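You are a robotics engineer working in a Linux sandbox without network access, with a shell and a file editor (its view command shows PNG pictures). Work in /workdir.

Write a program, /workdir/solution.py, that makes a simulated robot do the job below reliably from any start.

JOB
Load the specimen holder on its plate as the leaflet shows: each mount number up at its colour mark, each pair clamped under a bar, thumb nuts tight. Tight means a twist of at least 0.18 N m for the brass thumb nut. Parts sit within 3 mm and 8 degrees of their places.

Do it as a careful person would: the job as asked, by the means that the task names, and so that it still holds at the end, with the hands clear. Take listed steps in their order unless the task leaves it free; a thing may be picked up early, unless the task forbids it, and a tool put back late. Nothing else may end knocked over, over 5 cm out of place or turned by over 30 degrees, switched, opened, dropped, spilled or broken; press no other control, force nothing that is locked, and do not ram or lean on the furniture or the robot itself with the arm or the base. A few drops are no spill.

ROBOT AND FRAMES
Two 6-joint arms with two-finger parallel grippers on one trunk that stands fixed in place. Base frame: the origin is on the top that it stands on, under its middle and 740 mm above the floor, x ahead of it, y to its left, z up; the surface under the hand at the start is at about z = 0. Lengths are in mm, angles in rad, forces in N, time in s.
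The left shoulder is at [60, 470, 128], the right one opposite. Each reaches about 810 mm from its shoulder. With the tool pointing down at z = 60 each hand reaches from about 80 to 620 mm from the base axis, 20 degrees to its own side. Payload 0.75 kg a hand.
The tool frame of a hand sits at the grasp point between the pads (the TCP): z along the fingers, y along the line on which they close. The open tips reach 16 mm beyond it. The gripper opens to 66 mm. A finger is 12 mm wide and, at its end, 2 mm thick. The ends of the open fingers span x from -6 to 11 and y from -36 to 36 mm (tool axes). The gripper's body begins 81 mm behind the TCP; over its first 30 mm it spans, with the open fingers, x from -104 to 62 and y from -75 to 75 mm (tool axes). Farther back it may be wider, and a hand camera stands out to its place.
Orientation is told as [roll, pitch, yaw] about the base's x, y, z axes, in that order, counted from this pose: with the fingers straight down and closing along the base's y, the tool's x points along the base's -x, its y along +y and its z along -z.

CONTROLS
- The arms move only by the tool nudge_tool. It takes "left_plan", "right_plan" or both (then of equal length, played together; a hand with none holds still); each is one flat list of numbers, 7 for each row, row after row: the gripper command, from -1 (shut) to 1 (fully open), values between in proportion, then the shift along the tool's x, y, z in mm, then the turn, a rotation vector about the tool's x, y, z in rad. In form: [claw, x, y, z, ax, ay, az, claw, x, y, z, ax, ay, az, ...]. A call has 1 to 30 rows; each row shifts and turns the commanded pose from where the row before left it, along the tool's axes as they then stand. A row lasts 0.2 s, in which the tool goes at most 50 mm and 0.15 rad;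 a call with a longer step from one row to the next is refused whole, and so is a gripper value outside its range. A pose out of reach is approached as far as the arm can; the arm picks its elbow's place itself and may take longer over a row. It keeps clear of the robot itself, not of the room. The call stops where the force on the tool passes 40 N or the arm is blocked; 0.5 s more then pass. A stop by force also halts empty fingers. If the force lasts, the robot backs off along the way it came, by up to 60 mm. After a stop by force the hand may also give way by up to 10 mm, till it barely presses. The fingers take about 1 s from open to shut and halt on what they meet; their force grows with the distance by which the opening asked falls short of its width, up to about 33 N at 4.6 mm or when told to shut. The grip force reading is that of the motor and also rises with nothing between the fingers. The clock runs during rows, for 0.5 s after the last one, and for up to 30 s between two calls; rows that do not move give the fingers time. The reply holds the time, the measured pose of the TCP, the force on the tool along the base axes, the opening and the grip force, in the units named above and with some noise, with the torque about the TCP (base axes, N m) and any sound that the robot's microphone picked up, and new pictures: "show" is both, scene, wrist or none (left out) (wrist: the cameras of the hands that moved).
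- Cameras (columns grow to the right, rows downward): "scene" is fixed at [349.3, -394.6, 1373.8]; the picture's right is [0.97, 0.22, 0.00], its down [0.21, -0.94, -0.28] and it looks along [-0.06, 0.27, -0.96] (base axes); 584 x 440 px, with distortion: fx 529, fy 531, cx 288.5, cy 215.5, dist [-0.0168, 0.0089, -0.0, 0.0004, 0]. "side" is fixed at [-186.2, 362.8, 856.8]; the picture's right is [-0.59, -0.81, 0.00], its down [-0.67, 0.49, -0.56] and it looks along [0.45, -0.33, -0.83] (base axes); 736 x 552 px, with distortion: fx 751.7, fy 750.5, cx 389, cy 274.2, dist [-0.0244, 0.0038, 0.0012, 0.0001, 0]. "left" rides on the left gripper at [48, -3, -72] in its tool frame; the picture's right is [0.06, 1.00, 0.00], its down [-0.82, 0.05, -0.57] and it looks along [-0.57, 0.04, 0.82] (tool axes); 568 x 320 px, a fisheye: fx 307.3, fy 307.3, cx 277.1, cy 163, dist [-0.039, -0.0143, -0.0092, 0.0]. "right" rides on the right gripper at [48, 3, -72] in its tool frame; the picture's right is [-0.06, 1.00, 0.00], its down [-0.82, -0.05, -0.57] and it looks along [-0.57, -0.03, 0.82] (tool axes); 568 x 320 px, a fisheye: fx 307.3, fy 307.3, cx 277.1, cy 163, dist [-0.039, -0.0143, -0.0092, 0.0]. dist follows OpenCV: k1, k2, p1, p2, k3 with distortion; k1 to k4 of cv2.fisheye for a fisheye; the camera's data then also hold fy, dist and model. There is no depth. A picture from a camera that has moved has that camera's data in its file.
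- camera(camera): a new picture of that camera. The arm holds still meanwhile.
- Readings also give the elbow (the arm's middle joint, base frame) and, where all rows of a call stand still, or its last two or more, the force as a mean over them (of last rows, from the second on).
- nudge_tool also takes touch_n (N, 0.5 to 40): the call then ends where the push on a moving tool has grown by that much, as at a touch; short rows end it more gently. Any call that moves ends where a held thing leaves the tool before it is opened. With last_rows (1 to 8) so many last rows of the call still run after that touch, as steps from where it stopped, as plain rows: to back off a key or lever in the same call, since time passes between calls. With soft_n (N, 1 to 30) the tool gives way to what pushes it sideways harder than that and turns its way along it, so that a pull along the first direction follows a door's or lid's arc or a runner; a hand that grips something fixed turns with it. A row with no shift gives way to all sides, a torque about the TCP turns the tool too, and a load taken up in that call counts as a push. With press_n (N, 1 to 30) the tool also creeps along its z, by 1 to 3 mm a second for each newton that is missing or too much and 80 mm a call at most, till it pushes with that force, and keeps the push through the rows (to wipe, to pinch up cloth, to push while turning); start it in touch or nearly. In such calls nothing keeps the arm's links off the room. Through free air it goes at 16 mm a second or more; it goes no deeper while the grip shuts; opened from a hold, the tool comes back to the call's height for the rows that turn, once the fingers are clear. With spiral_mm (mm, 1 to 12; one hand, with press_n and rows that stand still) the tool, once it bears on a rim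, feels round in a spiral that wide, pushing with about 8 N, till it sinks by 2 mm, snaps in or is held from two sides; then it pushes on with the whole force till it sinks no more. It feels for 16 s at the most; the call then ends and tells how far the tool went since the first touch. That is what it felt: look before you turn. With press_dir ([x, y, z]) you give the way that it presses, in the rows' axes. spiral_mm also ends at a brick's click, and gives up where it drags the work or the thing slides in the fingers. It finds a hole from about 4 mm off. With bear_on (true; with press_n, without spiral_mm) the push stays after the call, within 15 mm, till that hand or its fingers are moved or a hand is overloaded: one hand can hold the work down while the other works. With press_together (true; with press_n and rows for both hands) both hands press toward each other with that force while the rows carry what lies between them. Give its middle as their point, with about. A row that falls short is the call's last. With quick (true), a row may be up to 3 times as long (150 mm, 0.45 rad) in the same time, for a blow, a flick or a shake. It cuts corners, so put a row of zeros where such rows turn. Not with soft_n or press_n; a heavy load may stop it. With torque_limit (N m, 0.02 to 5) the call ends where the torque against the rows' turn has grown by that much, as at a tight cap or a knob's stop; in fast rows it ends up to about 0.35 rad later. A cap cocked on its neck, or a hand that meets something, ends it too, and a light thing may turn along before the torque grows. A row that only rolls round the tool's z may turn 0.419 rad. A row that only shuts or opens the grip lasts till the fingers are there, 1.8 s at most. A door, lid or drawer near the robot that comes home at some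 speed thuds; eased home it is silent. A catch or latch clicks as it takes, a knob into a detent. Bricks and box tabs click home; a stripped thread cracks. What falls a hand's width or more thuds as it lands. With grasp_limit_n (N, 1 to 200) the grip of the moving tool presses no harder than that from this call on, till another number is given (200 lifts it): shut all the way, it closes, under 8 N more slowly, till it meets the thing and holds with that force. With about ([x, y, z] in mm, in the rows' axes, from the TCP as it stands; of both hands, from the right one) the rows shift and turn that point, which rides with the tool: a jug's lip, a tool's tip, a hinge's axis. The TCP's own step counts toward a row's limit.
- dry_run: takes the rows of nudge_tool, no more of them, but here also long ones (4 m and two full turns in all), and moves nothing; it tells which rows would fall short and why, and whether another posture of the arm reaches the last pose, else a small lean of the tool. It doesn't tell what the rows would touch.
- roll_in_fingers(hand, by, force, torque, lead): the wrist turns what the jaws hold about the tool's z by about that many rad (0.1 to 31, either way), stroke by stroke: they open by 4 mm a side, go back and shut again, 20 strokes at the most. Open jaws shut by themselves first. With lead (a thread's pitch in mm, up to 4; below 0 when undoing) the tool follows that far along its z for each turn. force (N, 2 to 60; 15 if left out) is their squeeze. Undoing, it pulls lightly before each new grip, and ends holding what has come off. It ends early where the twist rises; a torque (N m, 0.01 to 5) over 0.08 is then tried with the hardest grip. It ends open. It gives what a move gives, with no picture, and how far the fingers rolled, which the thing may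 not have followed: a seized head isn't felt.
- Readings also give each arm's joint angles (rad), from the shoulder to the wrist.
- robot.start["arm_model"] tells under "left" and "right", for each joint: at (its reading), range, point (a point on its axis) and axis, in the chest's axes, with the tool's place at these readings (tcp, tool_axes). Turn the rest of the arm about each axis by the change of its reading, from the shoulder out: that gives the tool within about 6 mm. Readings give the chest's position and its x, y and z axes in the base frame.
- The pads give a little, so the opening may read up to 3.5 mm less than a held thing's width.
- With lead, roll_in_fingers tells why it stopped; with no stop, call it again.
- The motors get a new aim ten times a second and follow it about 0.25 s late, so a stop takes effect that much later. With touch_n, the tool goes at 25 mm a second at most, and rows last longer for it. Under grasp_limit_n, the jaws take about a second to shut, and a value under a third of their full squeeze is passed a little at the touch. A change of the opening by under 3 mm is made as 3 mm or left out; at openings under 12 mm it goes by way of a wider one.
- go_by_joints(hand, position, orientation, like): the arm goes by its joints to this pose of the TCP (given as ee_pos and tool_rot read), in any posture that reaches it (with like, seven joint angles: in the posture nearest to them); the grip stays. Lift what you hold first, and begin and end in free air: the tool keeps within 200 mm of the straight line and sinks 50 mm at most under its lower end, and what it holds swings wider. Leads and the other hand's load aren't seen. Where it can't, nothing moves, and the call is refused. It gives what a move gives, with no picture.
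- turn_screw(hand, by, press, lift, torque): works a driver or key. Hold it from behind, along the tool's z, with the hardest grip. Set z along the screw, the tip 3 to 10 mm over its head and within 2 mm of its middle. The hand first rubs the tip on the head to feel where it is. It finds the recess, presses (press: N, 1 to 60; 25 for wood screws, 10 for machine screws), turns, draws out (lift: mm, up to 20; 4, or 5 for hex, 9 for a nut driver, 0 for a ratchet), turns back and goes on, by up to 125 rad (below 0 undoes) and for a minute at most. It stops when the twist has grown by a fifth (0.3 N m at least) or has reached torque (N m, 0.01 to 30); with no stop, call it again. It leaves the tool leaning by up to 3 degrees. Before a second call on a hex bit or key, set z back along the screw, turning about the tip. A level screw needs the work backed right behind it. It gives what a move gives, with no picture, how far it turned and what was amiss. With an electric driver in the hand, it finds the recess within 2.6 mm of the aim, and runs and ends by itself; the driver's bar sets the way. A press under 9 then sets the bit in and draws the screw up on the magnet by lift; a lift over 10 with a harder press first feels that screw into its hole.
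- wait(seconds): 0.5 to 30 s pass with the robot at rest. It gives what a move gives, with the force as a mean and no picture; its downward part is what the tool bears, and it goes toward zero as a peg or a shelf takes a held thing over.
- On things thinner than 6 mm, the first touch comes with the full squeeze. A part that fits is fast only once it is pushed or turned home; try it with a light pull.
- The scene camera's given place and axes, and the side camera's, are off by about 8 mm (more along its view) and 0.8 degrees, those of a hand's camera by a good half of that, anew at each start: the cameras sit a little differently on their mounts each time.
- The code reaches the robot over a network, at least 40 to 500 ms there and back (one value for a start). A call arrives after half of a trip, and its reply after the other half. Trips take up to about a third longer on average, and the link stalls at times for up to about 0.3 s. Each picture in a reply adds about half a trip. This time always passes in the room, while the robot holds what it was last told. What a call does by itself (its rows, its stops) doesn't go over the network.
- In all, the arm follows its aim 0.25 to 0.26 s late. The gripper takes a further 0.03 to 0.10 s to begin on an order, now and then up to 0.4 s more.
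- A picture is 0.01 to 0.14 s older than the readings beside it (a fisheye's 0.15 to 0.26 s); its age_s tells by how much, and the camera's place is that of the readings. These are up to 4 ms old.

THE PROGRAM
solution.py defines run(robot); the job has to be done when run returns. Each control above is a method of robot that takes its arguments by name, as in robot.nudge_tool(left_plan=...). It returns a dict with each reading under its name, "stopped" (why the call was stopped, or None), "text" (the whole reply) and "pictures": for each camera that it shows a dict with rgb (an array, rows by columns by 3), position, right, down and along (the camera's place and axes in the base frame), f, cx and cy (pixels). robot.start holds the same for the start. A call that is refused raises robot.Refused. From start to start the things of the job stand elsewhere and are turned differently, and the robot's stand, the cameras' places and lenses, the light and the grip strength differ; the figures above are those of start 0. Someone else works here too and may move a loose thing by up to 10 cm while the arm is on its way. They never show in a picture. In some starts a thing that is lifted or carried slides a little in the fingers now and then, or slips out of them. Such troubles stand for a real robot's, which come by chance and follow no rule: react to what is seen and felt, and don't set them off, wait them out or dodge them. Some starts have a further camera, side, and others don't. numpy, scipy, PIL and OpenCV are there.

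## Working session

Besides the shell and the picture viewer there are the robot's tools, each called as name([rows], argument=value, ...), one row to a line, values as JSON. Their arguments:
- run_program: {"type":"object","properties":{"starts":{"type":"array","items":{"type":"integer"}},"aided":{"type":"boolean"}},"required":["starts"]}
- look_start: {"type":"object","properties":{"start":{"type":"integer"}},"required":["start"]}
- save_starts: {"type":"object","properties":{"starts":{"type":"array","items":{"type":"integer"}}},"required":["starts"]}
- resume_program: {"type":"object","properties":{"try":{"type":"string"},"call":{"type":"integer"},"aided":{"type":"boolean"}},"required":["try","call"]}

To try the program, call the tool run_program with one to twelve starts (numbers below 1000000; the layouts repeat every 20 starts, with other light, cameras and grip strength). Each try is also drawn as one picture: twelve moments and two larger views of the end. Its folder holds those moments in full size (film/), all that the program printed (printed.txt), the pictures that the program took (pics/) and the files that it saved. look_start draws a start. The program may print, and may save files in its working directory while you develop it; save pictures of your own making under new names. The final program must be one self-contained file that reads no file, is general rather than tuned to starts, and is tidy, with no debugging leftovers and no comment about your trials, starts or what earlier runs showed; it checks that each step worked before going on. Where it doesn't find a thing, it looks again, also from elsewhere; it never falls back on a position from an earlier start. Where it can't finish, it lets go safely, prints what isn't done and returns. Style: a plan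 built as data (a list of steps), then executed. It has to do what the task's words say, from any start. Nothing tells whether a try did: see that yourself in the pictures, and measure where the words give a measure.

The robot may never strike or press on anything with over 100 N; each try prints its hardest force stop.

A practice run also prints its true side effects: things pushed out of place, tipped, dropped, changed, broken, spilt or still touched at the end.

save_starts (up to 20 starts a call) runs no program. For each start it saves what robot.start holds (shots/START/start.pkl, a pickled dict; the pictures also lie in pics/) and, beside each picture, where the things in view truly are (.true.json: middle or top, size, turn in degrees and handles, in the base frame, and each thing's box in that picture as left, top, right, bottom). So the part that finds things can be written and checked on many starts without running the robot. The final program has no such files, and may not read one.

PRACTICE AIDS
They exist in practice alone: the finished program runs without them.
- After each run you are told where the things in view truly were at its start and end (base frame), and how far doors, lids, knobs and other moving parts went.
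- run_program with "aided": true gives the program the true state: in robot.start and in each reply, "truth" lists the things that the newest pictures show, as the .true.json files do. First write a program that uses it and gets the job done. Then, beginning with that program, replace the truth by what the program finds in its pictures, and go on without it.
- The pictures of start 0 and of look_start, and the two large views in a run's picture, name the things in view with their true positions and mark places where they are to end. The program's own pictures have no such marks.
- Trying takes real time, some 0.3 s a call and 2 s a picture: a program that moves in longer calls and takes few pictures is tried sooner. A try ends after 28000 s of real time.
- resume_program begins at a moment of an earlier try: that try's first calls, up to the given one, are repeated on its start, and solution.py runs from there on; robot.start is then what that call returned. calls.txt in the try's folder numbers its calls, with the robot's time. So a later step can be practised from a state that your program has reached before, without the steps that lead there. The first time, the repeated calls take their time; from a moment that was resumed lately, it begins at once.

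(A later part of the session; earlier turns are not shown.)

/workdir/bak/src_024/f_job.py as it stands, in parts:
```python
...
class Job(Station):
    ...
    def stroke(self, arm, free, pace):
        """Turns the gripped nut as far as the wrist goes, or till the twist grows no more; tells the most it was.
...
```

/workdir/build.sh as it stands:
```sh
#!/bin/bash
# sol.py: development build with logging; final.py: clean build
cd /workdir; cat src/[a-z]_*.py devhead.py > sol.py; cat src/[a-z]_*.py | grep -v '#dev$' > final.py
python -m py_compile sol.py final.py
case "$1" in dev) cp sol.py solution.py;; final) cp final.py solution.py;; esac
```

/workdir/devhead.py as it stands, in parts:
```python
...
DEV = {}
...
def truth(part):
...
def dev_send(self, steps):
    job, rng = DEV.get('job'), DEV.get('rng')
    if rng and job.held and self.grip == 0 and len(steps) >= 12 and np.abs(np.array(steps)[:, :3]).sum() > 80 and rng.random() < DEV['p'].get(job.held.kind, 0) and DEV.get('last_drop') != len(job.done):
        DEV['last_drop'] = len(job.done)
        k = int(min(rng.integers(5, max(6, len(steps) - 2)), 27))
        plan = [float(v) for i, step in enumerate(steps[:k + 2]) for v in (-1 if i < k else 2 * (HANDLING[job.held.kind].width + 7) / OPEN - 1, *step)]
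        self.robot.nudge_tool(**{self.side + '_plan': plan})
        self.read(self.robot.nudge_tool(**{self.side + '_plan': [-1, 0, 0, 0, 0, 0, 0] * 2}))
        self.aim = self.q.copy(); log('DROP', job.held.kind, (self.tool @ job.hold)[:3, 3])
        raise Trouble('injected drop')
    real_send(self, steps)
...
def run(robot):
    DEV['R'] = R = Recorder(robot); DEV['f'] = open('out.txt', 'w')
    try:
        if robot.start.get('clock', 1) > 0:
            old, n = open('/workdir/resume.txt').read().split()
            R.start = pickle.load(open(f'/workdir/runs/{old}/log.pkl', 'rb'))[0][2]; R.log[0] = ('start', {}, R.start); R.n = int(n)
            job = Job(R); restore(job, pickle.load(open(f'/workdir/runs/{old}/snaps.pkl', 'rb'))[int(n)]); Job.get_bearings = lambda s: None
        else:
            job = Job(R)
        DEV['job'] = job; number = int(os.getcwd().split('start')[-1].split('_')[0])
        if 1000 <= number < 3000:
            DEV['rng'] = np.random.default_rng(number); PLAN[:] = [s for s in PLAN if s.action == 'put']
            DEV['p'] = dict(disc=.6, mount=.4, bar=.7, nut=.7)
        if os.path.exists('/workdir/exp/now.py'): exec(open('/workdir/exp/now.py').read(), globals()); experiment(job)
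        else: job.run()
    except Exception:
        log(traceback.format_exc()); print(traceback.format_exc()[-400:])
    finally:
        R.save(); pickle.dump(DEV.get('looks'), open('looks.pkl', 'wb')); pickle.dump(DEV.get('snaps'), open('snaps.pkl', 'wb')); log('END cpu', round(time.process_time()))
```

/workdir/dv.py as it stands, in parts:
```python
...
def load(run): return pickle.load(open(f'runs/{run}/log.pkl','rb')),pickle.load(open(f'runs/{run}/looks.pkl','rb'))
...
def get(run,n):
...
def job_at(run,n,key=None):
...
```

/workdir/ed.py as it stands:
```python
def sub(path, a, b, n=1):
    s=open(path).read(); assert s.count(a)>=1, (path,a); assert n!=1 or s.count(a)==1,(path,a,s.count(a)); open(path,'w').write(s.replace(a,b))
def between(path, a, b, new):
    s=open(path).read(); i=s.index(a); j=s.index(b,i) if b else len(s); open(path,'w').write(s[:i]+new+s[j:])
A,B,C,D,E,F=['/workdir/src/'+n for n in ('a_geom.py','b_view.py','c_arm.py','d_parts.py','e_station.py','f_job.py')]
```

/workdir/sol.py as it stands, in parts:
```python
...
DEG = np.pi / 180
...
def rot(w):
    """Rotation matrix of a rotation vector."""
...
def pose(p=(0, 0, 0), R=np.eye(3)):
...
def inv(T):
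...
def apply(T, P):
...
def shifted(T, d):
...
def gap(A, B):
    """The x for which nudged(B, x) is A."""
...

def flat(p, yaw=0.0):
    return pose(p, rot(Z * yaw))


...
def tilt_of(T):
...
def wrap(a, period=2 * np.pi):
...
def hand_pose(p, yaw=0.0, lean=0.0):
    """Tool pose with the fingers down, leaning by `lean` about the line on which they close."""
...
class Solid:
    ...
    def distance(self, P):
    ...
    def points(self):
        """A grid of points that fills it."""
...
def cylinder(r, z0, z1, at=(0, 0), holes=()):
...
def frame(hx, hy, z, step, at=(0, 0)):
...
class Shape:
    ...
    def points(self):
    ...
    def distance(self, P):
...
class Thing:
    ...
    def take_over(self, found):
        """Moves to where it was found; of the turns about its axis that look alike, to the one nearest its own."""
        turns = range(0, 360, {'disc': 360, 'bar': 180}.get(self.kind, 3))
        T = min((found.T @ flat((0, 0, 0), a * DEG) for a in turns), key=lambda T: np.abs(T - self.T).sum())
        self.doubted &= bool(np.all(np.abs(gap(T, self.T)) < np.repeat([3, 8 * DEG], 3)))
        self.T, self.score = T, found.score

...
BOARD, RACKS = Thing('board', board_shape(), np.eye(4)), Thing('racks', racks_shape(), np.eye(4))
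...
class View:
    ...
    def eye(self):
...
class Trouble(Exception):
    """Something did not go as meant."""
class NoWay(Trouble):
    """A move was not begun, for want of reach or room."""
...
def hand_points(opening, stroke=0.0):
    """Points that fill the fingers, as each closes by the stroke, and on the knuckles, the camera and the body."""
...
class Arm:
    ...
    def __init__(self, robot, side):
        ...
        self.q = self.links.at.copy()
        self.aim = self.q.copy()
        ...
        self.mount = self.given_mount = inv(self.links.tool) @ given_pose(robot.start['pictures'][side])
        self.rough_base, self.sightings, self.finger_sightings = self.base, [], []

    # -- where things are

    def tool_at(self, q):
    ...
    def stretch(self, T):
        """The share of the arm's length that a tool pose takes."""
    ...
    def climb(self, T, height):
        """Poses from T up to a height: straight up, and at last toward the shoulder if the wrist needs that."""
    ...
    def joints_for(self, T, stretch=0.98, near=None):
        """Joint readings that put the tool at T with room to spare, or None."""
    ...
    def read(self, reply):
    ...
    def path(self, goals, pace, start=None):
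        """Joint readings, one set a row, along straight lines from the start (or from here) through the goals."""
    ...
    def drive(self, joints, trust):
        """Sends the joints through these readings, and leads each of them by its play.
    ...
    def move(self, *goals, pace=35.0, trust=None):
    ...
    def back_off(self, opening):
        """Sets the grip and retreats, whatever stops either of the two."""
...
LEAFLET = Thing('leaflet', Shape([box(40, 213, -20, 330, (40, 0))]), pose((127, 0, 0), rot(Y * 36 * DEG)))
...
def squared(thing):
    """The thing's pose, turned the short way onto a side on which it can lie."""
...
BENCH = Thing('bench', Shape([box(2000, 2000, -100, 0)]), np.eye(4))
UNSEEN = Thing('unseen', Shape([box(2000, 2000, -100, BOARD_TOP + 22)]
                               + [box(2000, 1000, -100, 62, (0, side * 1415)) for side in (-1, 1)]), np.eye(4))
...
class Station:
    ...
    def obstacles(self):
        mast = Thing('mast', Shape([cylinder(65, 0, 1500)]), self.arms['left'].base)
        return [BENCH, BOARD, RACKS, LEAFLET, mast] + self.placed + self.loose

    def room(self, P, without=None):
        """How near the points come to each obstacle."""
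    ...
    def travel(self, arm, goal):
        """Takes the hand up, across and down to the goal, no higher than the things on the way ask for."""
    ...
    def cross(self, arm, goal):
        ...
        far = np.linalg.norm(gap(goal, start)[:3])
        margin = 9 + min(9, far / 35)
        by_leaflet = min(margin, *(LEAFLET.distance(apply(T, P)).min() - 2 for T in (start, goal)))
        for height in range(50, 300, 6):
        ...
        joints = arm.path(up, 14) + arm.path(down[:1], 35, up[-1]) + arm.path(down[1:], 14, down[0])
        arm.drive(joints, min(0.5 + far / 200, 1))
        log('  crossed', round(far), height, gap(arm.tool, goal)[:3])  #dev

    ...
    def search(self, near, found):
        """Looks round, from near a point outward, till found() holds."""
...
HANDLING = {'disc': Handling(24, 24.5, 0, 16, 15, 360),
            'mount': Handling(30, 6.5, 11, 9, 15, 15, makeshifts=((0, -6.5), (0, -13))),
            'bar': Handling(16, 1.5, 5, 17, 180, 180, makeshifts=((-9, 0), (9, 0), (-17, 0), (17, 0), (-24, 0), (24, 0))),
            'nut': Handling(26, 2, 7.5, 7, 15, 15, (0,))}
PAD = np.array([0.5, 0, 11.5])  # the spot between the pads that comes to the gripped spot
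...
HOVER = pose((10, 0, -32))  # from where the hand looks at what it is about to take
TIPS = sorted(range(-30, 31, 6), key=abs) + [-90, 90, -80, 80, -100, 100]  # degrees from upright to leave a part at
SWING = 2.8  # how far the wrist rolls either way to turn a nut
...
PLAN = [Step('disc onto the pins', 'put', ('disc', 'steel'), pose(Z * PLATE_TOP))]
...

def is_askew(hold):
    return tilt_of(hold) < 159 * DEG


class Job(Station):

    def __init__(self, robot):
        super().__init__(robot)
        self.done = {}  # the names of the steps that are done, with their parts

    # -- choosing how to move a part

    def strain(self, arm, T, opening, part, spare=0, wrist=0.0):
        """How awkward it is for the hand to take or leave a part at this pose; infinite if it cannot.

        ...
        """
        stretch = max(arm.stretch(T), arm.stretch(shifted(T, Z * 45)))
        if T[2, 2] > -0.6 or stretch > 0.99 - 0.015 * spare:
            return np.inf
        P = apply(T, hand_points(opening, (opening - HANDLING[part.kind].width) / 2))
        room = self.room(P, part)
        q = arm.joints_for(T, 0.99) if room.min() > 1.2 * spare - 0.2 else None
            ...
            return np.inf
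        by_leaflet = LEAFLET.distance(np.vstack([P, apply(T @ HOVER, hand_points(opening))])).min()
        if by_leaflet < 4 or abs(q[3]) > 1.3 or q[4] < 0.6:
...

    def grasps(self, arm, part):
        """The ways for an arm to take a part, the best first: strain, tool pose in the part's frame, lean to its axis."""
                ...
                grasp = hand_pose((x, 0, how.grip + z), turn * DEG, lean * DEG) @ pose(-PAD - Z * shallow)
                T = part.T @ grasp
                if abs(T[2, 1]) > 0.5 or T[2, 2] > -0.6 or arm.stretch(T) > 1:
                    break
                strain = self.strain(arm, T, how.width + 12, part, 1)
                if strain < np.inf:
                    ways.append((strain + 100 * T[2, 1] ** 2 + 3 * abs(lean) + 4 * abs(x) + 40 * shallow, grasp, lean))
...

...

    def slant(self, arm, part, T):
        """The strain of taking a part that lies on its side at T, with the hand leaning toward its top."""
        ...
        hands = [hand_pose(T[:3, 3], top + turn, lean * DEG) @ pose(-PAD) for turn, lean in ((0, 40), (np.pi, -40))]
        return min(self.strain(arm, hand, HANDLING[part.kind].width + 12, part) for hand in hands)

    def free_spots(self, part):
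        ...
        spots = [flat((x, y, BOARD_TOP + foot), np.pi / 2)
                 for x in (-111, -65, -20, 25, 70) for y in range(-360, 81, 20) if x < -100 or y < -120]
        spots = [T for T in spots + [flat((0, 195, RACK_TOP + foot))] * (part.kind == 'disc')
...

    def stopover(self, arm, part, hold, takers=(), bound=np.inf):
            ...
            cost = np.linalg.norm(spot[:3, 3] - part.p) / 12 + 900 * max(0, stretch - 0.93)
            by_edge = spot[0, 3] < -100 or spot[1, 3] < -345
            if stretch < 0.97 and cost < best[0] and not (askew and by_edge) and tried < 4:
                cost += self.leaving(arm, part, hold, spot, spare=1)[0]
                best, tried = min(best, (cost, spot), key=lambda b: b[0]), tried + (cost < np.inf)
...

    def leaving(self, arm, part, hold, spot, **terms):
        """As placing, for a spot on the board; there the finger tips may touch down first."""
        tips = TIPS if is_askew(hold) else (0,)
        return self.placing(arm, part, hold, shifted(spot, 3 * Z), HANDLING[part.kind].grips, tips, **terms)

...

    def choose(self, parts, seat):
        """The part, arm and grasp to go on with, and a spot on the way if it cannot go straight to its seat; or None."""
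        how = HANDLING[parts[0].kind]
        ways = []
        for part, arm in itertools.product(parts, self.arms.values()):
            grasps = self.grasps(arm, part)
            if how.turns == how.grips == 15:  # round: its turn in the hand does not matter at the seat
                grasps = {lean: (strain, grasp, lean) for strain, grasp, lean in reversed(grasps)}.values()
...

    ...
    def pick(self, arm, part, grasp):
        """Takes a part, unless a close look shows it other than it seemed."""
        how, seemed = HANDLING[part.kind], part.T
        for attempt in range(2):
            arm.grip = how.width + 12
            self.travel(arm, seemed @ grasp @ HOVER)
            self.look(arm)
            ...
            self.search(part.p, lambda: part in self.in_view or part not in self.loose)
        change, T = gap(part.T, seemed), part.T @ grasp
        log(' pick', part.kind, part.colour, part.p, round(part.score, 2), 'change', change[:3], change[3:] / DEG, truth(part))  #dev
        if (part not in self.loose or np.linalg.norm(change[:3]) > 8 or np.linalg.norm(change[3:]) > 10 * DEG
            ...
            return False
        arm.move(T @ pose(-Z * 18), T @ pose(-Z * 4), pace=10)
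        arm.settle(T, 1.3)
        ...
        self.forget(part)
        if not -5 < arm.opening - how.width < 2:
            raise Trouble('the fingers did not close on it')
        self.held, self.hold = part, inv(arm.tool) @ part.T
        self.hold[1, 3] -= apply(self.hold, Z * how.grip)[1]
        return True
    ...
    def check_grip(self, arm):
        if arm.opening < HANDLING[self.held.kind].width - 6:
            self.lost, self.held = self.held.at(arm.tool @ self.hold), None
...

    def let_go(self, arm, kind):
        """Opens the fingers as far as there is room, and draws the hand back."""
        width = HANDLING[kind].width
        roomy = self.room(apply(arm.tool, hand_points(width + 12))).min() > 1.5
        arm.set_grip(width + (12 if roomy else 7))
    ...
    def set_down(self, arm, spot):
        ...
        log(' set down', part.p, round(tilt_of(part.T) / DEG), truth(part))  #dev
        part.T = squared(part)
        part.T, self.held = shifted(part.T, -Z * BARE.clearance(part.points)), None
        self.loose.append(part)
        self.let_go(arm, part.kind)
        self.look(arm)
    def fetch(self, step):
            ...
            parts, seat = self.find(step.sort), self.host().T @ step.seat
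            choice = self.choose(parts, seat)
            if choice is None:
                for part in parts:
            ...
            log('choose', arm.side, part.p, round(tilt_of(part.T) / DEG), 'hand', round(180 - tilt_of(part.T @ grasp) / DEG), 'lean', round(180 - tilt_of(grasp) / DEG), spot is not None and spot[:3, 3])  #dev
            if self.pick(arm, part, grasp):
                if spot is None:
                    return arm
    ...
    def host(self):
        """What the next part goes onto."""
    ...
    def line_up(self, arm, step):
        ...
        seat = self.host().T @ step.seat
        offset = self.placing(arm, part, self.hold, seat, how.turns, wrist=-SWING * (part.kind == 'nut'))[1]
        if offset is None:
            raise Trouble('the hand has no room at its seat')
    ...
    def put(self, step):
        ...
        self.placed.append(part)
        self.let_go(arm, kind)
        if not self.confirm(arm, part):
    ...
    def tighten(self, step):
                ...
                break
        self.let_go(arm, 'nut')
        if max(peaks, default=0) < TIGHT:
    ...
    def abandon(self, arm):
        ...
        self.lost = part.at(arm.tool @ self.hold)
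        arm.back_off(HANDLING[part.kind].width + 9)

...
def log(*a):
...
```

```bash
cd /workdir && cat > n10.py <<'EOF'
from dv import *
import re,collections
S=collections.defaultdict(list)
for d in sorted(glob.glob('runs/03[01]*')):
    run=d[5:]; log=load(run)[0]; byn={r.get('n'):r for _,_,r in log[1:]}
    L=open(d+'/out.txt').read().split('\n')
    for i,l in enumerate(L):
        if 'gripped' in l and ' at [' in L[i-1]:
            n=int(l[1:].split()[0]); side=[x for x in L[:i] if 'choose' in x][-1].split()[3]; kind=L[i-2].split()[3]
            at=np.array(re.search(r'at \[(.*)\]',L[i-1]).group(1).split(),float)
            dz=byn[n][side+'_ee_pos'][2]-byn[n-1][side+'_ee_pos'][2]
            S[kind,side].append((-at[2],dz,dz-at[2]))
for k,v in S.items(): v=np.array(v); print(k,len(v),'arrive',np.percentile(v[:,0],[5,50,95]),'sink',np.percentile(v[:,1],[0,5,50,95]),'total',np.percentile(v[:,2],[0,5,50,95]))
EOF
python n10.py
```

```text
('disc', 'left') 25 arrive [-0.88 -0.26  0.37] sink [-1.5  -0.98 -0.1   0.38] total [-1.48 -1.37 -0.47  0.66]
('mount', 'left') 18 arrive [-1.59 -0.15  1.35] sink [-3.9  -2.88 -0.25  0.52] total [-5.62 -3.79 -0.71  1.67]
('mount', 'right') 102 arrive [-1.01 -0.06  0.89] sink [-1.8 -1.2 -0.4  0.2] total [-1.85 -1.37 -0.48  0.35]
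('bar', 'left') 54 arrive [-0.87  0.01  0.83] sink [-1.4 -1.3 -0.5  0.1] total [-1.64 -1.43 -0.5   0.18]
('nut', 'right') 51 arrive [-0.64  0.08  0.9 ] sink [-1.2 -1.1 -0.5  0. ] total [-1.68 -1.16 -0.44  0.45]
('nut', 'left') 6 arrive [-0.88 -0.07  0.66] sink [-2.2  -2.15 -0.35  0.53] total [-2.16 -1.93 -0.67  0.1 ]
('bar', 'right') 11 arrive [-1.41  0.13  1.58] sink [-2.4  -1.85 -0.3   0.3 ] total [-2.22 -1.76 -0.8   1.68]
('disc', 'right') 1 arrive [0.26 0.26 0.26] sink [0.7 0.7 0.7 0.7] total [0.96 0.96 0.96 0.96]
```

```bash
cd /workdir && cp -r src bak/src_031 && cat > e.py <<'EOF'
from ed import *
sub(A,'''def flat(p, yaw=0.0):''','''def alike(A, B, shift, turn):
    """Whether two poses differ by less than that (mm, degrees)."""
    x = gap(A, B)
    return bool(np.linalg.norm(x[:3]) < shift and np.linalg.norm(x[3:]) < turn * DEG)


def flat(p, yaw=0.0):''')
sub(A,"self.doubted &= bool(np.all(np.abs(gap(T, self.T)) < np.repeat([3, 8 * DEG], 3)))","self.doubted &= alike(T, self.T, 4, 9)")
sub(C,'''        self.rough_base, self.sightings, self.finger_sightings = self.base, [], []
''','''        self.rough_base, self.sightings, self.finger_sightings = self.base, [], []
        self.in_vain = []  # tool poses at which it has tried to take something and failed
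''')
sub(E,'''        mast = Thing('mast', Shape([cylinder(65, 0, 1500)]), self.arms['left'].base)
        return [BENCH, BOARD, RACKS, LEAFLET, mast] + self.placed + self.loose
''','''        """All that is in the way; first the two things that are too tall to pass over."""
        mast = Thing('mast', Shape([cylinder(65, 0, 1500)]), self.arms['left'].base)
        return [LEAFLET, mast, BENCH, BOARD, RACKS] + self.placed + self.loose
''')
between(E,"        margin = 9 + min(9, far / 35)\n","        arm.drive(joints",'''        margins = np.full(len(self.obstacles()), 9 + min(9, far / 35))
        margins[:2] = np.min([margins] + [self.room(apply(T, P)) - 2 for T in (start, goal)], axis=0)[:2]
        for by_the_middle, height in itertools.product((False, True), range(50, 300, 6)):
            up, down = arm.climb(start, height), arm.climb(goal, height)[::-1] + [goal]
            middle = shifted(down[0], (up[-1][:3, 3] - down[0][:3, 3]) / 2)
            middle[0, 3] = -50
            over = [middle] * by_the_middle + down[:1]
            swept = np.vstack([apply(arm.tool_at(q), P) for q in arm.path(over, 18, up[-1])])
            if UNSEEN.distance(swept).min() > margins[-1] and np.all(self.room(swept) > margins):
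                break
        else:
            raise NoWay(f'the {arm.side} hand finds no free way')
        joints = arm.path(up, 14) + arm.path(over, 35, up[-1]) + arm.path(down[1:], 14, down[0])
''')
sub(F,'''def is_askew(hold):
    return tilt_of(hold) < 159 * DEG
''','''def is_askew(hold):
    return tilt_of(hold) < 159 * DEG


def by_its_faces(hold):
    """Whether it is a hold on a bar that stood on its narrow side."""
    return abs(hold[1, 2]) > 0.7


def width_of(part, hold):
    return 10 if by_its_faces(hold) else HANDLING[part.kind].width
''')
between(F,"    def strain(self","        stretch = max(",'''    def strain(self, arm, T, part, width, stroke, spare=0, wrist=0.0):
        """How awkward it is for the hand to take or leave a part at this pose; infinite if it cannot.

        Each finger needs room for its stroke. With spare, the part may also sit in them a little other than planned.
        """
''')
sub(F,'''        P = apply(T, hand_points(opening, (opening - HANDLING[part.kind].width) / 2))
''','''        hand = hand_points(width + 2 * stroke, stroke)
        P = apply(T, hand)
''')
sub(F,"apply(T @ HOVER, hand_points(opening))","apply(T @ HOVER, hand)")
between(F,"    def grasps(self","    def slant(",'''    def grasps(self, arm, part, leans):
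        """The ways for an arm to take a part, the best first: strain, tool pose in the part's frame, lean to its axis."""
        how, ways, top = HANDLING[part.kind], [], np.eye(4)
        if part.kind == 'bar' and abs(part.T[2, 1]) > 0.7:
            top = pose(R=rot(-X * np.copysign(np.pi / 2, part.T[2, 1]))) @ pose(3 * Z)
        grips = [(x, z, shallow) for shallow in (0, 2, 4) for x, z in ((0, 0), *how.makeshifts)]
        for lean, turn in itertools.product(leans, range(0, 360, how.grips)):
            for x, z, shallow in (grip for grip in grips if not (is_upright(part) and grip[1])):
                grasp = top @ hand_pose((x, 0, how.grip + z), turn * DEG, lean * DEG) @ pose(-PAD - Z * shallow)
                T = part.T @ grasp
                if abs(T[2, 1]) > (0.72 if part.kind == 'bar' else 0.5) or T[2, 2] > -0.6 or arm.stretch(T) > 1:
                    break
                strain = self.strain(arm, T, part, width_of(part, inv(grasp)), 6, spare=1)
                if strain < np.inf:
                    strain += 150 * sum(alike(T, tried, 20, 35) for tried in arm.in_vain)
                    ways.append((strain + 100 * T[2, 1] ** 2 + 3 * abs(lean) + 4 * abs(x) + 40 * shallow, grasp, lean))
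                    break
        return sorted(ways, key=lambda way: way[0])

    def placing(self, arm, part, hold, seat, period, tips=(0,), **terms):
        """The least strain of leaving a part at a seat, and the part's pose for it in the seat's frame.

        It may be turned by any multiple of the period, and tipped by one of the given angles: so little that it
        falls upright or, as a last resort, onto its side and facing so that it can be taken anew.
        """
        best, foot, width = (np.inf, None), HANDLING[part.kind].foot, width_of(part, hold)
        for tip in tips:
            tipped, lying = part.at(pose(R=rot((X if by_its_faces(hold) else hold[1, :3]) * tip * DEG))), abs(tip) > 45
            tipped.T[2, 3] = -foot - tipped.points[:, 2].min()
            risk = 3 * abs(wrap(tip, 90)) + 300 * lying
            if risk < best[0] and apply(tipped.T @ inv(hold), hand_points(width))[:, 2].min() > -foot - 3:
                for turn in range(0, 360, period):
                    offset = flat((0, 0, 0), turn * DEG) @ tipped.T
                    strain = risk + self.strain(arm, seat @ offset @ inv(hold), part, width, 4, **terms)
                    if lying and strain < best[0]:
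                        strain += self.slant(arm, part, seat @ offset)
                    best = min(best, (strain, offset), key=lambda b: b[0])
        return best

''')
sub(F,"self.strain(arm, hand, HANDLING[part.kind].width + 12, part)","self.strain(arm, hand, part, HANDLING[part.kind].width, 6)")
sub(F,'''def is_askew(hold):''','''def is_upright(part):
    return tilt_of(part.T) < 9 * DEG


def is_askew(hold):''')
sub(F,"for y in range(-360, 81, 20) if x < -100 or y < -120]","for y in range(-360, 361, 20)\n                 if x < -100 or y < -120 or 250 < y < 290 and part.kind != 'bar']")
sub(F,'''            by_edge = spot[0, 3] < -100 or spot[1, 3] < -345
            if stretch < 0.97 and cost < best[0] and not (askew and by_edge) and tried < 4:
''','''            may_roll_off = askew and part.kind != 'bar' and (spot[0, 3] < -100 or spot[1, 3] < -345)
            if stretch < 0.97 and cost < best[0] and not may_roll_off and tried < 4:
''')
sub(F,"        tips = TIPS if is_askew(hold) else (0,)\n","        tips = (-44, 44) if by_its_faces(hold) else TIPS if is_askew(hold) else (0,)\n")
sub(F,'''            grasps = self.grasps(arm, part)
''','''            grasps = self.grasps(arm, part, how.leans if is_upright(part) and not daring else range(-180, 180, 10))
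''')
sub(F,'''    def choose(self, parts, seat):
        """The part, arm and grasp to go on with, and a spot on the way if it cannot go straight to its seat; or None."""
''','''    def choose(self, parts, seat, daring=False):
        """The part, arm and grasp to go on with, and a spot on the way if it cannot go straight to its seat; or None.

        With daring, even a part that stands upright may be taken at any lean.
        """
''')
sub(F,"            choice = self.choose(parts, seat)\n","            choice = self.choose(parts, seat) or self.choose(parts, seat, daring=True)\n")
between(F,"        how, seemed = HANDLING[part.kind], part.T\n","            self.travel(arm, seemed",'''        width, seemed = width_of(part, inv(grasp)), part.T
        for attempt in range(2):
            arm.grip = width + 12
''')
between(F,"        change, T = gap(part.T, seemed), part.T @ grasp\n","        arm.move(T @ pose(-Z * 18)",'''        T = part.T @ grasp
        log(' pick', part.kind, part.colour, part.p, round(part.score, 2), 'change', gap(part.T, seemed)[:3], gap(part.T, seemed)[3:] / DEG, truth(part))  #dev
        if part not in self.loose or not alike(part.T, seemed, 8, 10) or self.strain(arm, T, part, width, 6) == np.inf:
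            return False
''')
sub(F,'''        if not -5 < arm.opening - how.width < 2:
            raise Trouble('the fingers did not close on it')''','''        if not -5 < arm.opening - width < 2:
            raise Trouble('the fingers did not close on it')''')
sub(F,"apply(self.hold, Z * how.grip)[1]","apply(self.hold @ grasp, PAD)[1]")
sub(F,"arm.opening < HANDLING[self.held.kind].width - 6","arm.opening < width_of(self.held, self.hold) - 6")
sub(F,'''    def let_go(self, arm, kind):
        """Opens the fingers as far as there is room, and draws the hand back."""
        width = HANDLING[kind].width
''','''    def let_go(self, arm, width):
        """Opens the fingers as far as there is room, and draws the hand back."""
''')
sub(F,'''        part.T = squared(part)
''','''        part.T = squared(part.at(pose(part.p, (spot @ offset)[:3, :3])))
''')
sub(F,"self.let_go(arm, part.kind)","self.let_go(arm, width_of(part, self.hold))")
sub(F,"self.let_go(arm, kind)","self.let_go(arm, HANDLING[kind].width)")
sub(F,"self.let_go(arm, 'nut')","self.let_go(arm, HANDLING['nut'].width)")
sub(F,"arm.back_off(HANDLING[part.kind].width + 9)","arm.back_off(width_of(part, self.hold) + 9)")
sub(F,'''            if self.pick(arm, part, grasp):
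                if spot is None:''','''            arm.in_vain.append(part.T @ grasp)
            if self.pick(arm, part, grasp):
                arm.in_vain.pop()
                if spot is None:''')
sub(F,'''        offset = self.placing(arm, part, self.hold, seat, how.turns, wrist=-SWING * (part.kind == 'nut'))[1]
''','''        nearly_home = shifted(seat, 2 * Z)  # from there it may be left to sink by itself
        offset = self.placing(arm, part, self.hold, nearly_home, how.turns, wrist=-SWING * (part.kind == 'nut'))[1]
''')
sub('devhead.py',"2 * (HANDLING[job.held.kind].width + 7)","2 * (width_of(job.held, job.hold) + 7)")
EOF
python e.py && ./build.sh dev && cat > n11.py <<'EOF'
from dv import *
import sys
for run,n,si in (('031_start1001',None,9),('031_start1016',None,9),('031_start1018',None,9),('031_start1008',99,2),('031_start1011',252,8)):
    snaps=pickle.load(open(f'runs/{run}/snaps.pkl','rb'))
    L=open(f'runs/{run}/out.txt').read().split('\n')
    if n is None: n=[int(l[1:].split()[0]) for l in L if 'STEP bar over the black' in l][1 if '1001' in run else 0]
    job=job_at(run,n); step=PLAN[si]; seat=job.host().T@step.seat; parts=[t for t in job.loose if t.sort==step.sort]
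    t=time.process_time(); c=job.choose(parts,seat) or job.choose(parts,seat,True)
    print(run,n,[(t.p,round(tilt_of(t.T)/DEG),round(t.score,2),t.doubted) for t in parts],round(time.process_time()-t,1))
    if c:
        part,arm,grasp,spot=c; T=part.T@grasp
        print('   ',arm.side,'hand',round(180-tilt_of(T)/DEG),T[:3,3],spot is not None and spot[:3,3])
        if spot is not None:
            s,off=job.leaving(arm,part,inv(grasp),spot); H=spot@off@grasp; print('    leave',round(s),round(180-tilt_of(H)/DEG),arm.joints_for(H))
        arm.drive=lambda j,t:print('    rows',len(j)); arm.grip=28; job.cross(arm,T@HOVER)
EOF
python n11.py
```

```text
Traceback (most recent call last):
  File "/workdir/n11.py", line 8, in <module>
    t=time.process_time(); c=job.choose(parts,seat) or job.choose(parts,seat,True)
                             ~~~~~~~~~~^^^^^^^^^^^^
  File "/workdir/sol.py", line 1553, in choose
    how = HANDLING[parts[0].kind]
                   ~~~~~^^^
IndexError: list index out of range
```

```bash
cd /workdir && f() { grep -v "look \|crossed\|lower\|host\|loose\|held \| at \[\|MARK"; }; for r in 1001 1016 1018; do echo $r; awk '/DROP bar/{f=1} f' runs/031_start$r/out.txt | f | grep -v "gripped\|nut" | sed 's/array//g; s/  */ /g' | cut -c1-150 | tail -16; done
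```

```text
1001
[455 992] found bar black [-16.88 258.02 20.02] 90 0.86
[510 1133] TROUBLE it is not to be seen None
[512 1138] STEP bar over the black pair
[530 1185] found bar black [-15.94 258.76 20. ] 90 0.88
[536 1200] found bar black [-16.49 258.74 20.02] 90 0.91
[548 1235] found bar black [-16.26 259.2 19.98] 90 0.92
[590 1332] found bar black [-15.91 258.5 19.98] 90 0.89
[621 1444] found bar black [-16.63 258.32 20.01] 90 0.86
[629 1463] found bar black [-16.97 258.4 20.02] 90 0.88
[658 1552] found bar black [-17.17 27.91 60.21] 39 0.67
[658 1552] choose left [-17.17 27.91 60.21] 39 hand 29 lean 10 False
[661 1569] forget bar black [-17.17 27.91 60.21] 0.11
[661 1569] pick bar black [-17.17 27.91 60.21] 0.67 change [0. 0. 0.] [0. 0. 0.] ('true', ([-38., 0., 54.]), -89.0, 0)
[663 1577] found bar black [-16.48 258.81 19.98] 90 0.88
[663 1577] TROUBLE it cannot be got hold of None
[666 1588] END cpu 423
1016
[343 743] found bar black [ -6.93 143.65 20.01] 90 0.73
[349 758] found bar black [ -8.1 142.91 21.99] 88 0.8
[353 767] found bar black [ -7. 143.72 19.97] 90 0.84
[368 834] found bar black [ -7.02 143.09 20.01] 90 0.85
[386 878] forget bar black [ -7.02 143.09 20.01] 0.67
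[388 884] found bar black [ -7.05 143.42 20. ] 90 0.83
[388 884] TROUBLE it cannot be got hold of None
[390 889] STEP bar over the black pair
[392 895] forget bar black [ -7.05 143.42 20. ] 0.65
[394 902] found bar black [ -7.1 143.7 19.98] 90 0.85
[394 902] TROUBLE it cannot be got hold of None
[396 907] STEP bar over the black pair
[398 912] forget bar black [ -7.1 143.7 19.98] 0.68
[400 920] found bar black [ -7.52 143.84 19.99] 90 0.87
[400 920] TROUBLE it cannot be got hold of None
[403 930] END cpu 271
1018
[270 699] found bar black [-81.69 162.08 20. ] 90 0.88
[280 737] found bar black [-134.95 36.06 20. ] 90 0.75
[280 737] TROUBLE it cannot be got hold of None
[282 747] STEP bar over the black pair
[284 750] forget bar black [-134.95 36.06 20. ] 0.57
[291 784] found bar black [-81.73 162.02 20. ] 90 0.87
[291 784] TROUBLE it cannot be got hold of None
[293 793] STEP bar over the black pair
[302 828] found bar black [-81.61 161.87 19.98] 90 0.89
[344 991] found bar black [-81.39 161.53 19.99] 90 0.88
[383 1130] found bar black [122.06 -33.34 14.99] 40 0.82
[383 1130] TROUBLE it cannot be got hold of None
[385 1138] STEP bar over the black pair
[389 1156] found bar black [-81.8 162.13 20. ] 90 0.86
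[389 1156] TROUBLE it cannot be got hold of None
[392 1168] END cpu 287
```

```bash
cd /workdir && python - <<'EOF'
s=open('n11.py').read()
s=s.replace("(('031_start1001',None,9),('031_start1016',None,9),('031_start1018',None,9),","(('031_start1001',-548,9),('031_start1016',-394,9),('031_start1018',-291,9),")
s=s.replace("job=job_at(run,n);","job=job_at(run,abs(n),'after' if n<0 else None); [a.__dict__.setdefault('in_vain',[]) for a in job.arms.values()];")
open('n11.py','w').write(s)
EOF
python n11.py
```

```text
031_start1001 -548 [(array([-16.26, 259.2 ,  19.98]), 90, 0.92, True)] 1.4
    left hand 0 [-15.8  259.    35.98] [-111.  280.   17.]
    leave 160 46 [0.36 0.26 2.19 0.33 1.45 1.82]
    rows 11
  crossed 196 50 [  27.51 -170.14   93.56]
031_start1016 -394 [(array([ -7.1 , 143.7 ,  19.98]), 90, 0.85, False)] 0.8
    left hand 0 [ -6.64 143.89  35.98] [-111.  180.   17.]
    leave 169 46 [ 0.64  0.37  2.    0.46  1.44 -1.11]
    rows 18
  crossed 70 50 [ 10.67 -30.32  61.87]
031_start1018 -291 [(array([-81.73, 162.02,  20.  ]), 90, 0.87, False)] 1.5
    left hand 0 [-81.79 161.53  36.  ] [-111.  180.   17.]
    leave 166 46 [0.83 0.55 1.66 0.53 1.55 2.23]
    rows 26
  crossed 259 50 [-158.24  137.67  151.44]
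031_start1008 99 [(array([-230.9 ,   35.12,   10.95]), 0, 0.91, False)] 4.7
    right hand 30 [-224.71   35.09   27.16] [ -65. -140.   23.]
    leave 4 30 [ 0.99  0.51  1.58 -0.01  1.59 -0.04]
    rows 23
  crossed 181 98 [179.05 -11.2   27.13]
031_start1011 252 [(array([ -0.72, 334.43,  25.1 ]), 0, 0.67, False), (array([-74.59, 130.9 ,  17.02]), 0, 0.8, False)] 0.2
    right hand 12 [-76.27 128.56  29.66] False
    rows 68
  crossed 445 74 [-162.23 -369.28  187.7 ]
```

```bash
cd /workdir && cat > e.py <<'EOF'
from ed import *
H='devhead.py'
between(H,"        if 1000 <= number < 3000:","        if os.path.exists",'''        if 1000 <= number < 5000:
            DEV['rng'] = np.random.default_rng(number); PLAN[:] = [s for s in PLAN if s.action == 'put'][:[13, 10, 7, 13][number // 1000 - 1]]
            DEV['p'] = [dict(disc=.6, mount=.4, bar=.7, nut=.7), dict(bar=1), dict(mount=1), dict(nut=1)][number // 1000 - 1]
            DEV['most'] = 2 if number // 1000 in (2, 4) else 1; DEV['drops'] = Counter()
''')
sub(H,"DEV.get('last_drop') != len(job.done):","DEV['drops'][len(job.done)] < DEV['most']:")
sub(H,"DEV['last_drop'] = len(job.done)","DEV['drops'][len(job.done)] += 1")
sub(H,"rng.integers(5, max(6, len(steps) - 2)), 27)","rng.integers(5, max(6, len(steps) - 2)), rng.integers(8, 27))")
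EOF
python e.py && ./build.sh dev
```

```text
(no output)
```

run_program(starts=[2001,2003,2006,2009,2013,2017], aided=true)

```text
start 2001: the program ran to its end; ended at 580 s after 287 calls; force stops 0; side effects: none; picture: runs/032_start2001/film.png
truly, at the start (base frame, mm): six-place holder disc middle [320.0, 260.0, 41.0], turned -90.0 degrees; red bolt section mount middle [301.0, -57.0, 23.0], turned -46.0 degrees; red bolt section mount middle [363.0, -214.0, 23.0], turned 38.0 degrees; mount clamp bar middle [265.0, 400.0, 25.0], turned -90.0 degrees; green bolt section mount middle [360.0, -135.0, 23.0], turned -90.0 degrees; green bolt section mount middle [251.0, -192.0, 23.0], turned 7.0 degrees; mount clamp bar middle [320.0, 400.0, 25.0], turned -90.0 degrees; black bolt section mount middle [366.0, -86.0, 23.0], turned -108.0 degrees; black bolt section mount middle [270.0, -135.0, 23.0], turned -90.0 degrees; mount clamp bar middle [375.0, 400.0, 25.0], turned -90.0 degrees; brass thumb nut middle [260.0, -265.0, 20.0], turned -90.0 degrees; brass thumb nut middle [337.0, -284.0, 20.0], turned -55.0 degrees; brass thumb nut middle [426.0, -271.0, 20.0], turned 126.0 degrees; orange cloth middle [279.0, -432.0, 22.0], its own corners [[346.0, -405.0, 17.0], [326.0, -517.0, 22.0], [333.0, -461.0, 52.0], [242.0, -346.0, 1.0]], 22% lying open
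truly, at the end (base frame, mm): six-place holder disc middle [320.0, 64.0, 45.0], turned -90.0 degrees; red bolt section mount middle [281.0, 87.0, 38.0], turned -47.0 degrees; red bolt section mount middle [281.0, 41.0, 38.0], turned 52.0 degrees; mount clamp bar middle [340.0, 30.0, 54.0], turned 31.0 degrees; green bolt section mount middle [321.0, 19.0, 38.0], turned -76.0 degrees; green bolt section mount middle [359.0, 42.0, 38.0], turned 68.0 degrees; mount clamp bar middle [282.0, 65.0, 54.0], turned -90.0 degrees; black bolt section mount middle [359.0, 86.0, 38.0], turned -63.0 degrees; black bolt section mount middle [320.0, 109.0, 38.0], turned -14.0 degrees; mount clamp bar middle [340.0, 98.0, 54.0], turned -30.0 degrees; brass thumb nut middle [260.0, -265.0, 20.0], turned -90.0 degrees; brass thumb nut middle [337.0, -284.0, 20.0], turned -55.0 degrees; brass thumb nut middle [426.0, -271.0, 20.0], turned 126.0 degrees; orange cloth middle [279.0, -432.0, 22.0], its own corners [[346.0, -405.0, 17.0], [326.0, -517.0, 22.0], [333.0, -461.0, 52.0], [242.0, -346.0, 1.0]], 22% lying open; specimen holder work board middle [310.0, 65.0, 10.0], turned -90.0 degrees; loading plate middle [320.0, 65.0, 26.0], turned -90.0 degrees
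bar over the red pair: injected drop
bar over the red pair: injected drop
bar over the green pair: injected drop
bar over the green pair: injected drop
bar over the black pair: injected drop
bar over the black pair: injected drop

start 2003: the program ran to its end; ended at 594 s after 296 calls; force stops 0; side effects: none; picture: runs/032_start2003/film.png
truly, at the start (base frame, mm): six-place holder disc middle [320.0, 160.0, 41.0], turned -90.0 degrees; red bolt section mount middle [264.0, -168.0, 23.0], turned -166.0 degrees; red bolt section mount middle [427.0, -307.0, 23.0], turned 118.0 degrees; mount clamp bar middle [265.0, 300.0, 25.0], turned -90.0 degrees; green bolt section mount middle [359.0, -206.0, 23.0], turned 12.0 degrees; green bolt section mount middle [305.0, -309.0, 23.0], turned -115.0 degrees; mount clamp bar middle [320.0, 300.0, 25.0], turned -90.0 degrees; black bolt section mount middle [366.0, -157.0, 23.0], turned -7.0 degrees; black bolt section mount middle [296.0, -226.0, 23.0], turned -77.0 degrees; mount clamp bar middle [375.0, 300.0, 25.0], turned -90.0 degrees; brass thumb nut middle [214.0, -372.0, 20.0], turned -61.0 degrees; brass thumb nut middle [336.0, -393.0, 20.0], turned 100.0 degrees; brass thumb nut middle [409.0, -448.0, 13.0], turned -2.0 degrees; loading plate middle [320.0, -35.0, 26.0], turned -90.0 degrees; specimen holder work board middle [310.0, -35.0, 10.0], turned -90.0 degrees; specimen holder leaflet middle [545.0, -35.0, 133.0], turned -90.0 degrees
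truly, at the end (base frame, mm): six-place holder disc middle [320.0, -35.0, 45.0], turned -90.0 degrees; red bolt section mount middle [282.0, -12.0, 38.0], turned -121.0 degrees; red bolt section mount middle [281.0, -57.0, 38.0], turned -152.0 degrees; mount clamp bar middle [340.0, -1.0, 54.0], turned -31.0 degrees; green bolt section mount middle [360.0, -57.0, 38.0], turned -19.0 degrees; green bolt section mount middle [321.0, -80.0, 38.0], turned -84.0 degrees; mount clamp bar middle [340.0, -68.0, 54.0], turned -152.0 degrees; black bolt section mount middle [321.0, 11.0, 38.0], turned -53.0 degrees; black bolt section mount middle [360.0, -11.0, 38.0], turned -1.0 degrees; mount clamp bar middle [282.0, -35.0, 54.0], turned -90.0 degrees; brass thumb nut middle [214.0, -372.0, 20.0], turned -61.0 degrees; brass thumb nut middle [336.0, -393.0, 20.0], turned 100.0 degrees; brass thumb nut middle [409.0, -448.0, 13.0], turned -2.0 degrees; orange cloth middle [279.0, -532.0, 22.0], its own corners [[346.0, -505.0, 17.0], [326.0, -617.0, 22.0], [333.0, -561.0, 52.0], [242.0, -446.0, 1.0]], 22% lying open; loading plate middle [320.0, -35.0, 26.0], turned -90.0 degrees; specimen holder work board middle [310.0, -35.0, 10.0], turned -90.0 degrees
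bar over the red pair: injected drop
bar over the red pair: injected drop
bar over the green pair: injected drop
bar over the green pair: injected drop
bar over the black pair: injected drop
bar over the black pair: injected drop

start 2006: the program ran to its end; ended at 744 s after 319 calls; force stops 0; side effects: none; picture: runs/032_start2006/film.png
truly, at the start (base frame, mm): six-place holder disc middle [320.0, 160.0, 41.0], turned -90.0 degrees; red bolt section mount middle [247.0, -169.0, 23.0], turned -116.0 degrees; red bolt section mount middle [409.0, -270.0, 23.0], turned 109.0 degrees; mount clamp bar middle [265.0, 300.0, 25.0], turned -90.0 degrees; green bolt section mount middle [360.0, -235.0, 23.0], turned -90.0 degrees; green bolt section mount middle [270.0, -295.0, 23.0], turned -90.0 degrees; mount clamp bar middle [320.0, 300.0, 25.0], turned -90.0 degrees; black bolt section mount middle [360.0, -175.0, 23.0], turned -90.0 degrees; black bolt section mount middle [270.0, -235.0, 23.0], turned -90.0 degrees; mount clamp bar middle [375.0, 300.0, 25.0], turned -90.0 degrees; brass thumb nut middle [301.0, -377.0, 20.0], turned 51.0 degrees; brass thumb nut middle [317.0, -316.0, 20.0], turned 104.0 degrees; brass thumb nut middle [407.0, -351.0, 20.0], turned -147.0 degrees; loading plate middle [320.0, -35.0, 26.0], turned -90.0 degrees; specimen holder work board middle [310.0, -35.0, 10.0], turned -90.0 degrees; specimen holder leaflet middle [545.0, -35.0, 133.0], turned -90.0 degrees
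truly, at the end (base frame, mm): six-place holder disc middle [320.0, -35.0, 45.0], turned -90.0 degrees; red bolt section mount middle [282.0, -13.0, 38.0], turned -70.0 degrees; red bolt section mount middle [281.0, -58.0, 38.0], turned 170.0 degrees; mount clamp bar middle [282.0, -35.0, 54.0], turned -89.0 degrees; green bolt section mount middle [321.0, -80.0, 38.0], turned -60.0 degrees; green bolt section mount middle [360.0, -57.0, 38.0], turned -118.0 degrees; mount clamp bar middle [341.0, -68.0, 54.0], turned -150.0 degrees; black bolt section mount middle [359.0, -12.0, 38.0], turned -148.0 degrees; black bolt section mount middle [320.0, 10.0, 38.0], turned -133.0 degrees; mount clamp bar middle [340.0, -1.0, 54.0], turned 150.0 degrees; brass thumb nut middle [301.0, -377.0, 20.0], turned 51.0 degrees; brass thumb nut middle [317.0, -316.0, 20.0], turned 104.0 degrees; brass thumb nut middle [407.0, -351.0, 20.0], turned -147.0 degrees; orange cloth middle [279.0, -532.0, 22.0], its own corners [[346.0, -505.0, 17.0], [326.0, -617.0, 22.0], [333.0, -561.0, 52.0], [242.0, -446.0, 1.0]], 22% lying open; loading plate middle [320.0, -35.0, 26.0], turned -90.0 degrees; specimen holder work board middle [310.0, -35.0, 10.0], turned -90.0 degrees
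bar over the red pair: injected drop
bar over the red pair: injected drop
bar over the green pair: injected drop
bar over the green pair: injected drop
bar over the black pair: injected drop
bar over the black pair: injected drop

start 2009: the program ran to its end; ended at 690 s after 316 calls; force stops 0; side effects: none; picture: runs/032_start2009/film.png
truly, at the start (base frame, mm): six-place holder disc middle [320.0, 160.0, 41.0], turned -90.0 degrees; red bolt section mount middle [270.0, -175.0, 23.0], turned -90.0 degrees; red bolt section mount middle [362.0, -282.0, 23.0], turned -177.0 degrees; mount clamp bar middle [265.0, 300.0, 25.0], turned -90.0 degrees; green bolt section mount middle [360.0, -235.0, 23.0], turned -90.0 degrees; green bolt section mount middle [267.0, -306.0, 23.0], turned -123.0 degrees; mount clamp bar middle [320.0, 300.0, 25.0], turned -90.0 degrees; black bolt section mount middle [387.0, -162.0, 23.0], turned 14.0 degrees; black bolt section mount middle [270.0, -235.0, 23.0], turned -90.0 degrees; mount clamp bar middle [375.0, 300.0, 25.0], turned -90.0 degrees; brass thumb nut middle [222.0, -403.0, 20.0], turned -176.0 degrees; brass thumb nut middle [305.0, -384.0, 20.0], turned -148.0 degrees; brass thumb nut middle [382.0, -335.0, 20.0], turned -55.0 degrees; loading plate middle [320.0, -35.0, 26.0], turned -90.0 degrees; specimen holder work board middle [310.0, -35.0, 10.0], turned -90.0 degrees; specimen holder leaflet middle [545.0, -35.0, 133.0], turned -90.0 degrees
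truly, at the end (base frame, mm): six-place holder disc middle [320.0, -35.0, 45.0], turned -90.0 degrees; red bolt section mount middle [281.0, -12.0, 38.0], turned -45.0 degrees; red bolt section mount middle [281.0, -57.0, 38.0], turned -145.0 degrees; mount clamp bar middle [282.0, -35.0, 54.0], turned -90.0 degrees; green bolt section mount middle [320.0, -80.0, 38.0], turned -74.0 degrees; green bolt section mount middle [359.0, -57.0, 38.0], turned -153.0 degrees; mount clamp bar middle [340.0, -1.0, 54.0], turned -30.0 degrees; black bolt section mount middle [321.0, 11.0, 38.0], turned -46.0 degrees; black bolt section mount middle [359.0, -12.0, 38.0], turned -136.0 degrees; mount clamp bar middle [340.0, -68.0, 54.0], turned -150.0 degrees; brass thumb nut middle [222.0, -403.0, 20.0], turned -176.0 degrees; brass thumb nut middle [305.0, -384.0, 20.0], turned -148.0 degrees; brass thumb nut middle [382.0, -335.0, 20.0], turned -55.0 degrees; orange cloth middle [279.0, -532.0, 22.0], its own corners [[346.0, -505.0, 17.0], [326.0, -617.0, 22.0], [333.0, -561.0, 52.0], [242.0, -446.0, 1.0]], 22% lying open; loading plate middle [320.0, -35.0, 26.0], turned -90.0 degrees; specimen holder work board middle [310.0, -35.0, 10.0], turned -90.0 degrees
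bar over the red pair: injected drop
bar over the red pair: injected drop
bar over the green pair: injected drop
bar over the green pair: injected drop
bar over the black pair: injected drop
bar over the black pair: injected drop

start 2013: the program ran to its end; ended at 565 s after 300 calls; force stops 0; side effects: none; picture: runs/032_start2013/film.png
truly, at the start (base frame, mm): six-place holder disc middle [320.0, 210.0, 41.0], turned -90.0 degrees; red bolt section mount middle [302.0, -119.0, 23.0], turned 81.0 degrees; red bolt section mount middle [378.0, -258.0, 23.0], turned -139.0 degrees; mount clamp bar middle [265.0, 350.0, 25.0], turned -90.0 degrees; green bolt section mount middle [360.0, -185.0, 23.0], turned -90.0 degrees; green bolt section mount middle [270.0, -245.0, 23.0], turned -90.0 degrees; mount clamp bar middle [320.0, 350.0, 25.0], turned -90.0 degrees; black bolt section mount middle [360.0, -125.0, 23.0], turned -90.0 degrees; black bolt section mount middle [270.0, -185.0, 23.0], turned -90.0 degrees; mount clamp bar middle [375.0, 350.0, 25.0], turned -90.0 degrees; brass thumb nut middle [224.0, -300.0, 20.0], turned -180.0 degrees; brass thumb nut middle [345.0, -366.0, 20.0], turned -22.0 degrees; brass thumb nut middle [421.0, -320.0, 20.0], turned 139.0 degrees; orange cloth middle [279.0, -482.0, 22.0], its own corners [[346.0, -455.0, 17.0], [326.0, -567.0, 22.0], [333.0, -511.0, 52.0], [242.0, -396.0, 1.0]], 22% lying open
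truly, at the end (base frame, mm): six-place holder disc middle [320.0, 15.0, 45.0], turned -90.0 degrees; red bolt section mount middle [281.0, -8.0, 38.0], turned 79.0 degrees; red bolt section mount middle [281.0, 37.0, 38.0], turned -64.0 degrees; mount clamp bar middle [339.0, -19.0, 54.0], turned 31.0 degrees; green bolt section mount middle [359.0, -7.0, 38.0], turned -118.0 degrees; green bolt section mount middle [320.0, -30.0, 38.0], turned -73.0 degrees; mount clamp bar middle [339.0, 49.0, 54.0], turned -29.0 degrees; black bolt section mount middle [359.0, 37.0, 38.0], turned -58.0 degrees; black bolt section mount middle [320.0, 60.0, 38.0], turned -177.0 degrees; mount clamp bar middle [281.0, 14.0, 54.0], turned -90.0 degrees; brass thumb nut middle [224.0, -300.0, 20.0], turned -180.0 degrees; brass thumb nut middle [345.0, -366.0, 20.0], turned -22.0 degrees; brass thumb nut middle [421.0, -320.0, 20.0], turned 139.0 degrees; orange cloth middle [279.0, -482.0, 22.0], its own corners [[346.0, -455.0, 17.0], [326.0, -567.0, 22.0], [333.0, -511.0, 52.0], [242.0, -396.0, 1.0]], 22% lying open; specimen holder work board middle [310.0, 15.0, 10.0], turned -90.0 degrees; loading plate middle [320.0, 15.0, 26.0], turned -90.0 degrees
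bar over the red pair: injected drop
bar over the red pair: injected drop
bar over the green pair: injected drop
bar over the green pair: injected drop
bar over the black pair: injected drop
bar over the black pair: injected drop

start 2017: the program ran to its end; ended at 637 s after 320 calls; force stops 0; side effects: none; picture: runs/032_start2017/film.png
truly, at the start (base frame, mm): six-place holder disc middle [320.0, 160.0, 41.0], turned -90.0 degrees; red bolt section mount middle [270.0, -175.0, 23.0], turned -90.0 degrees; red bolt section mount middle [433.0, -297.0, 23.0], turned -76.0 degrees; mount clamp bar middle [265.0, 300.0, 25.0], turned -90.0 degrees; green bolt section mount middle [405.0, -236.0, 23.0], turned 118.0 degrees; green bolt section mount middle [246.0, -302.0, 23.0], turned -40.0 degrees; mount clamp bar middle [320.0, 300.0, 25.0], turned -90.0 degrees; black bolt section mount middle [391.0, -160.0, 23.0], turned -156.0 degrees; black bolt section mount middle [270.0, -235.0, 23.0], turned -90.0 degrees; mount clamp bar middle [375.0, 300.0, 25.0], turned -90.0 degrees; brass thumb nut middle [207.0, -356.0, 20.0], turned 26.0 degrees; brass thumb nut middle [315.0, -375.0, 20.0], turned 141.0 degrees; brass thumb nut middle [378.0, -325.0, 20.0], turned -107.0 degrees; loading plate middle [320.0, -35.0, 26.0], turned -90.0 degrees; specimen holder work board middle [310.0, -35.0, 10.0], turned -90.0 degrees; specimen holder leaflet middle [545.0, -35.0, 133.0], turned -90.0 degrees
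truly, at the end (base frame, mm): six-place holder disc middle [321.0, -35.0, 45.0], turned -90.0 degrees; red bolt section mount middle [282.0, -13.0, 38.0], turned -30.0 degrees; red bolt section mount middle [282.0, -58.0, 38.0], turned -92.0 degrees; mount clamp bar middle [340.0, -2.0, 54.0], turned -30.0 degrees; green bolt section mount middle [360.0, -57.0, 38.0], turned 132.0 degrees; green bolt section mount middle [321.0, -80.0, 38.0], turned -24.0 degrees; mount clamp bar middle [340.0, -68.0, 54.0], turned 30.0 degrees; black bolt section mount middle [321.0, 10.0, 38.0], turned 144.0 degrees; black bolt section mount middle [360.0, -12.0, 38.0], turned -133.0 degrees; mount clamp bar middle [282.0, -36.0, 54.0], turned -90.0 degrees; brass thumb nut middle [207.0, -356.0, 20.0], turned 26.0 degrees; brass thumb nut middle [315.0, -375.0, 20.0], turned 141.0 degrees; brass thumb nut middle [378.0, -325.0, 20.0], turned -107.0 degrees; orange cloth middle [279.0, -532.0, 22.0], its own corners [[346.0, -505.0, 17.0], [326.0, -617.0, 22.0], [333.0, -561.0, 52.0], [242.0, -446.0, 1.0]], 22% lying open; loading plate middle [320.0, -35.0, 26.0], turned -90.0 degrees; specimen holder work board middle [310.0, -35.0, 10.0], turned -90.0 degrees
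bar over the red pair: injected drop
bar over the red pair: injected drop
bar over the green pair: injected drop
bar over the green pair: injected drop
bar over the black pair: injected drop
bar over the black pair: injected drop
```

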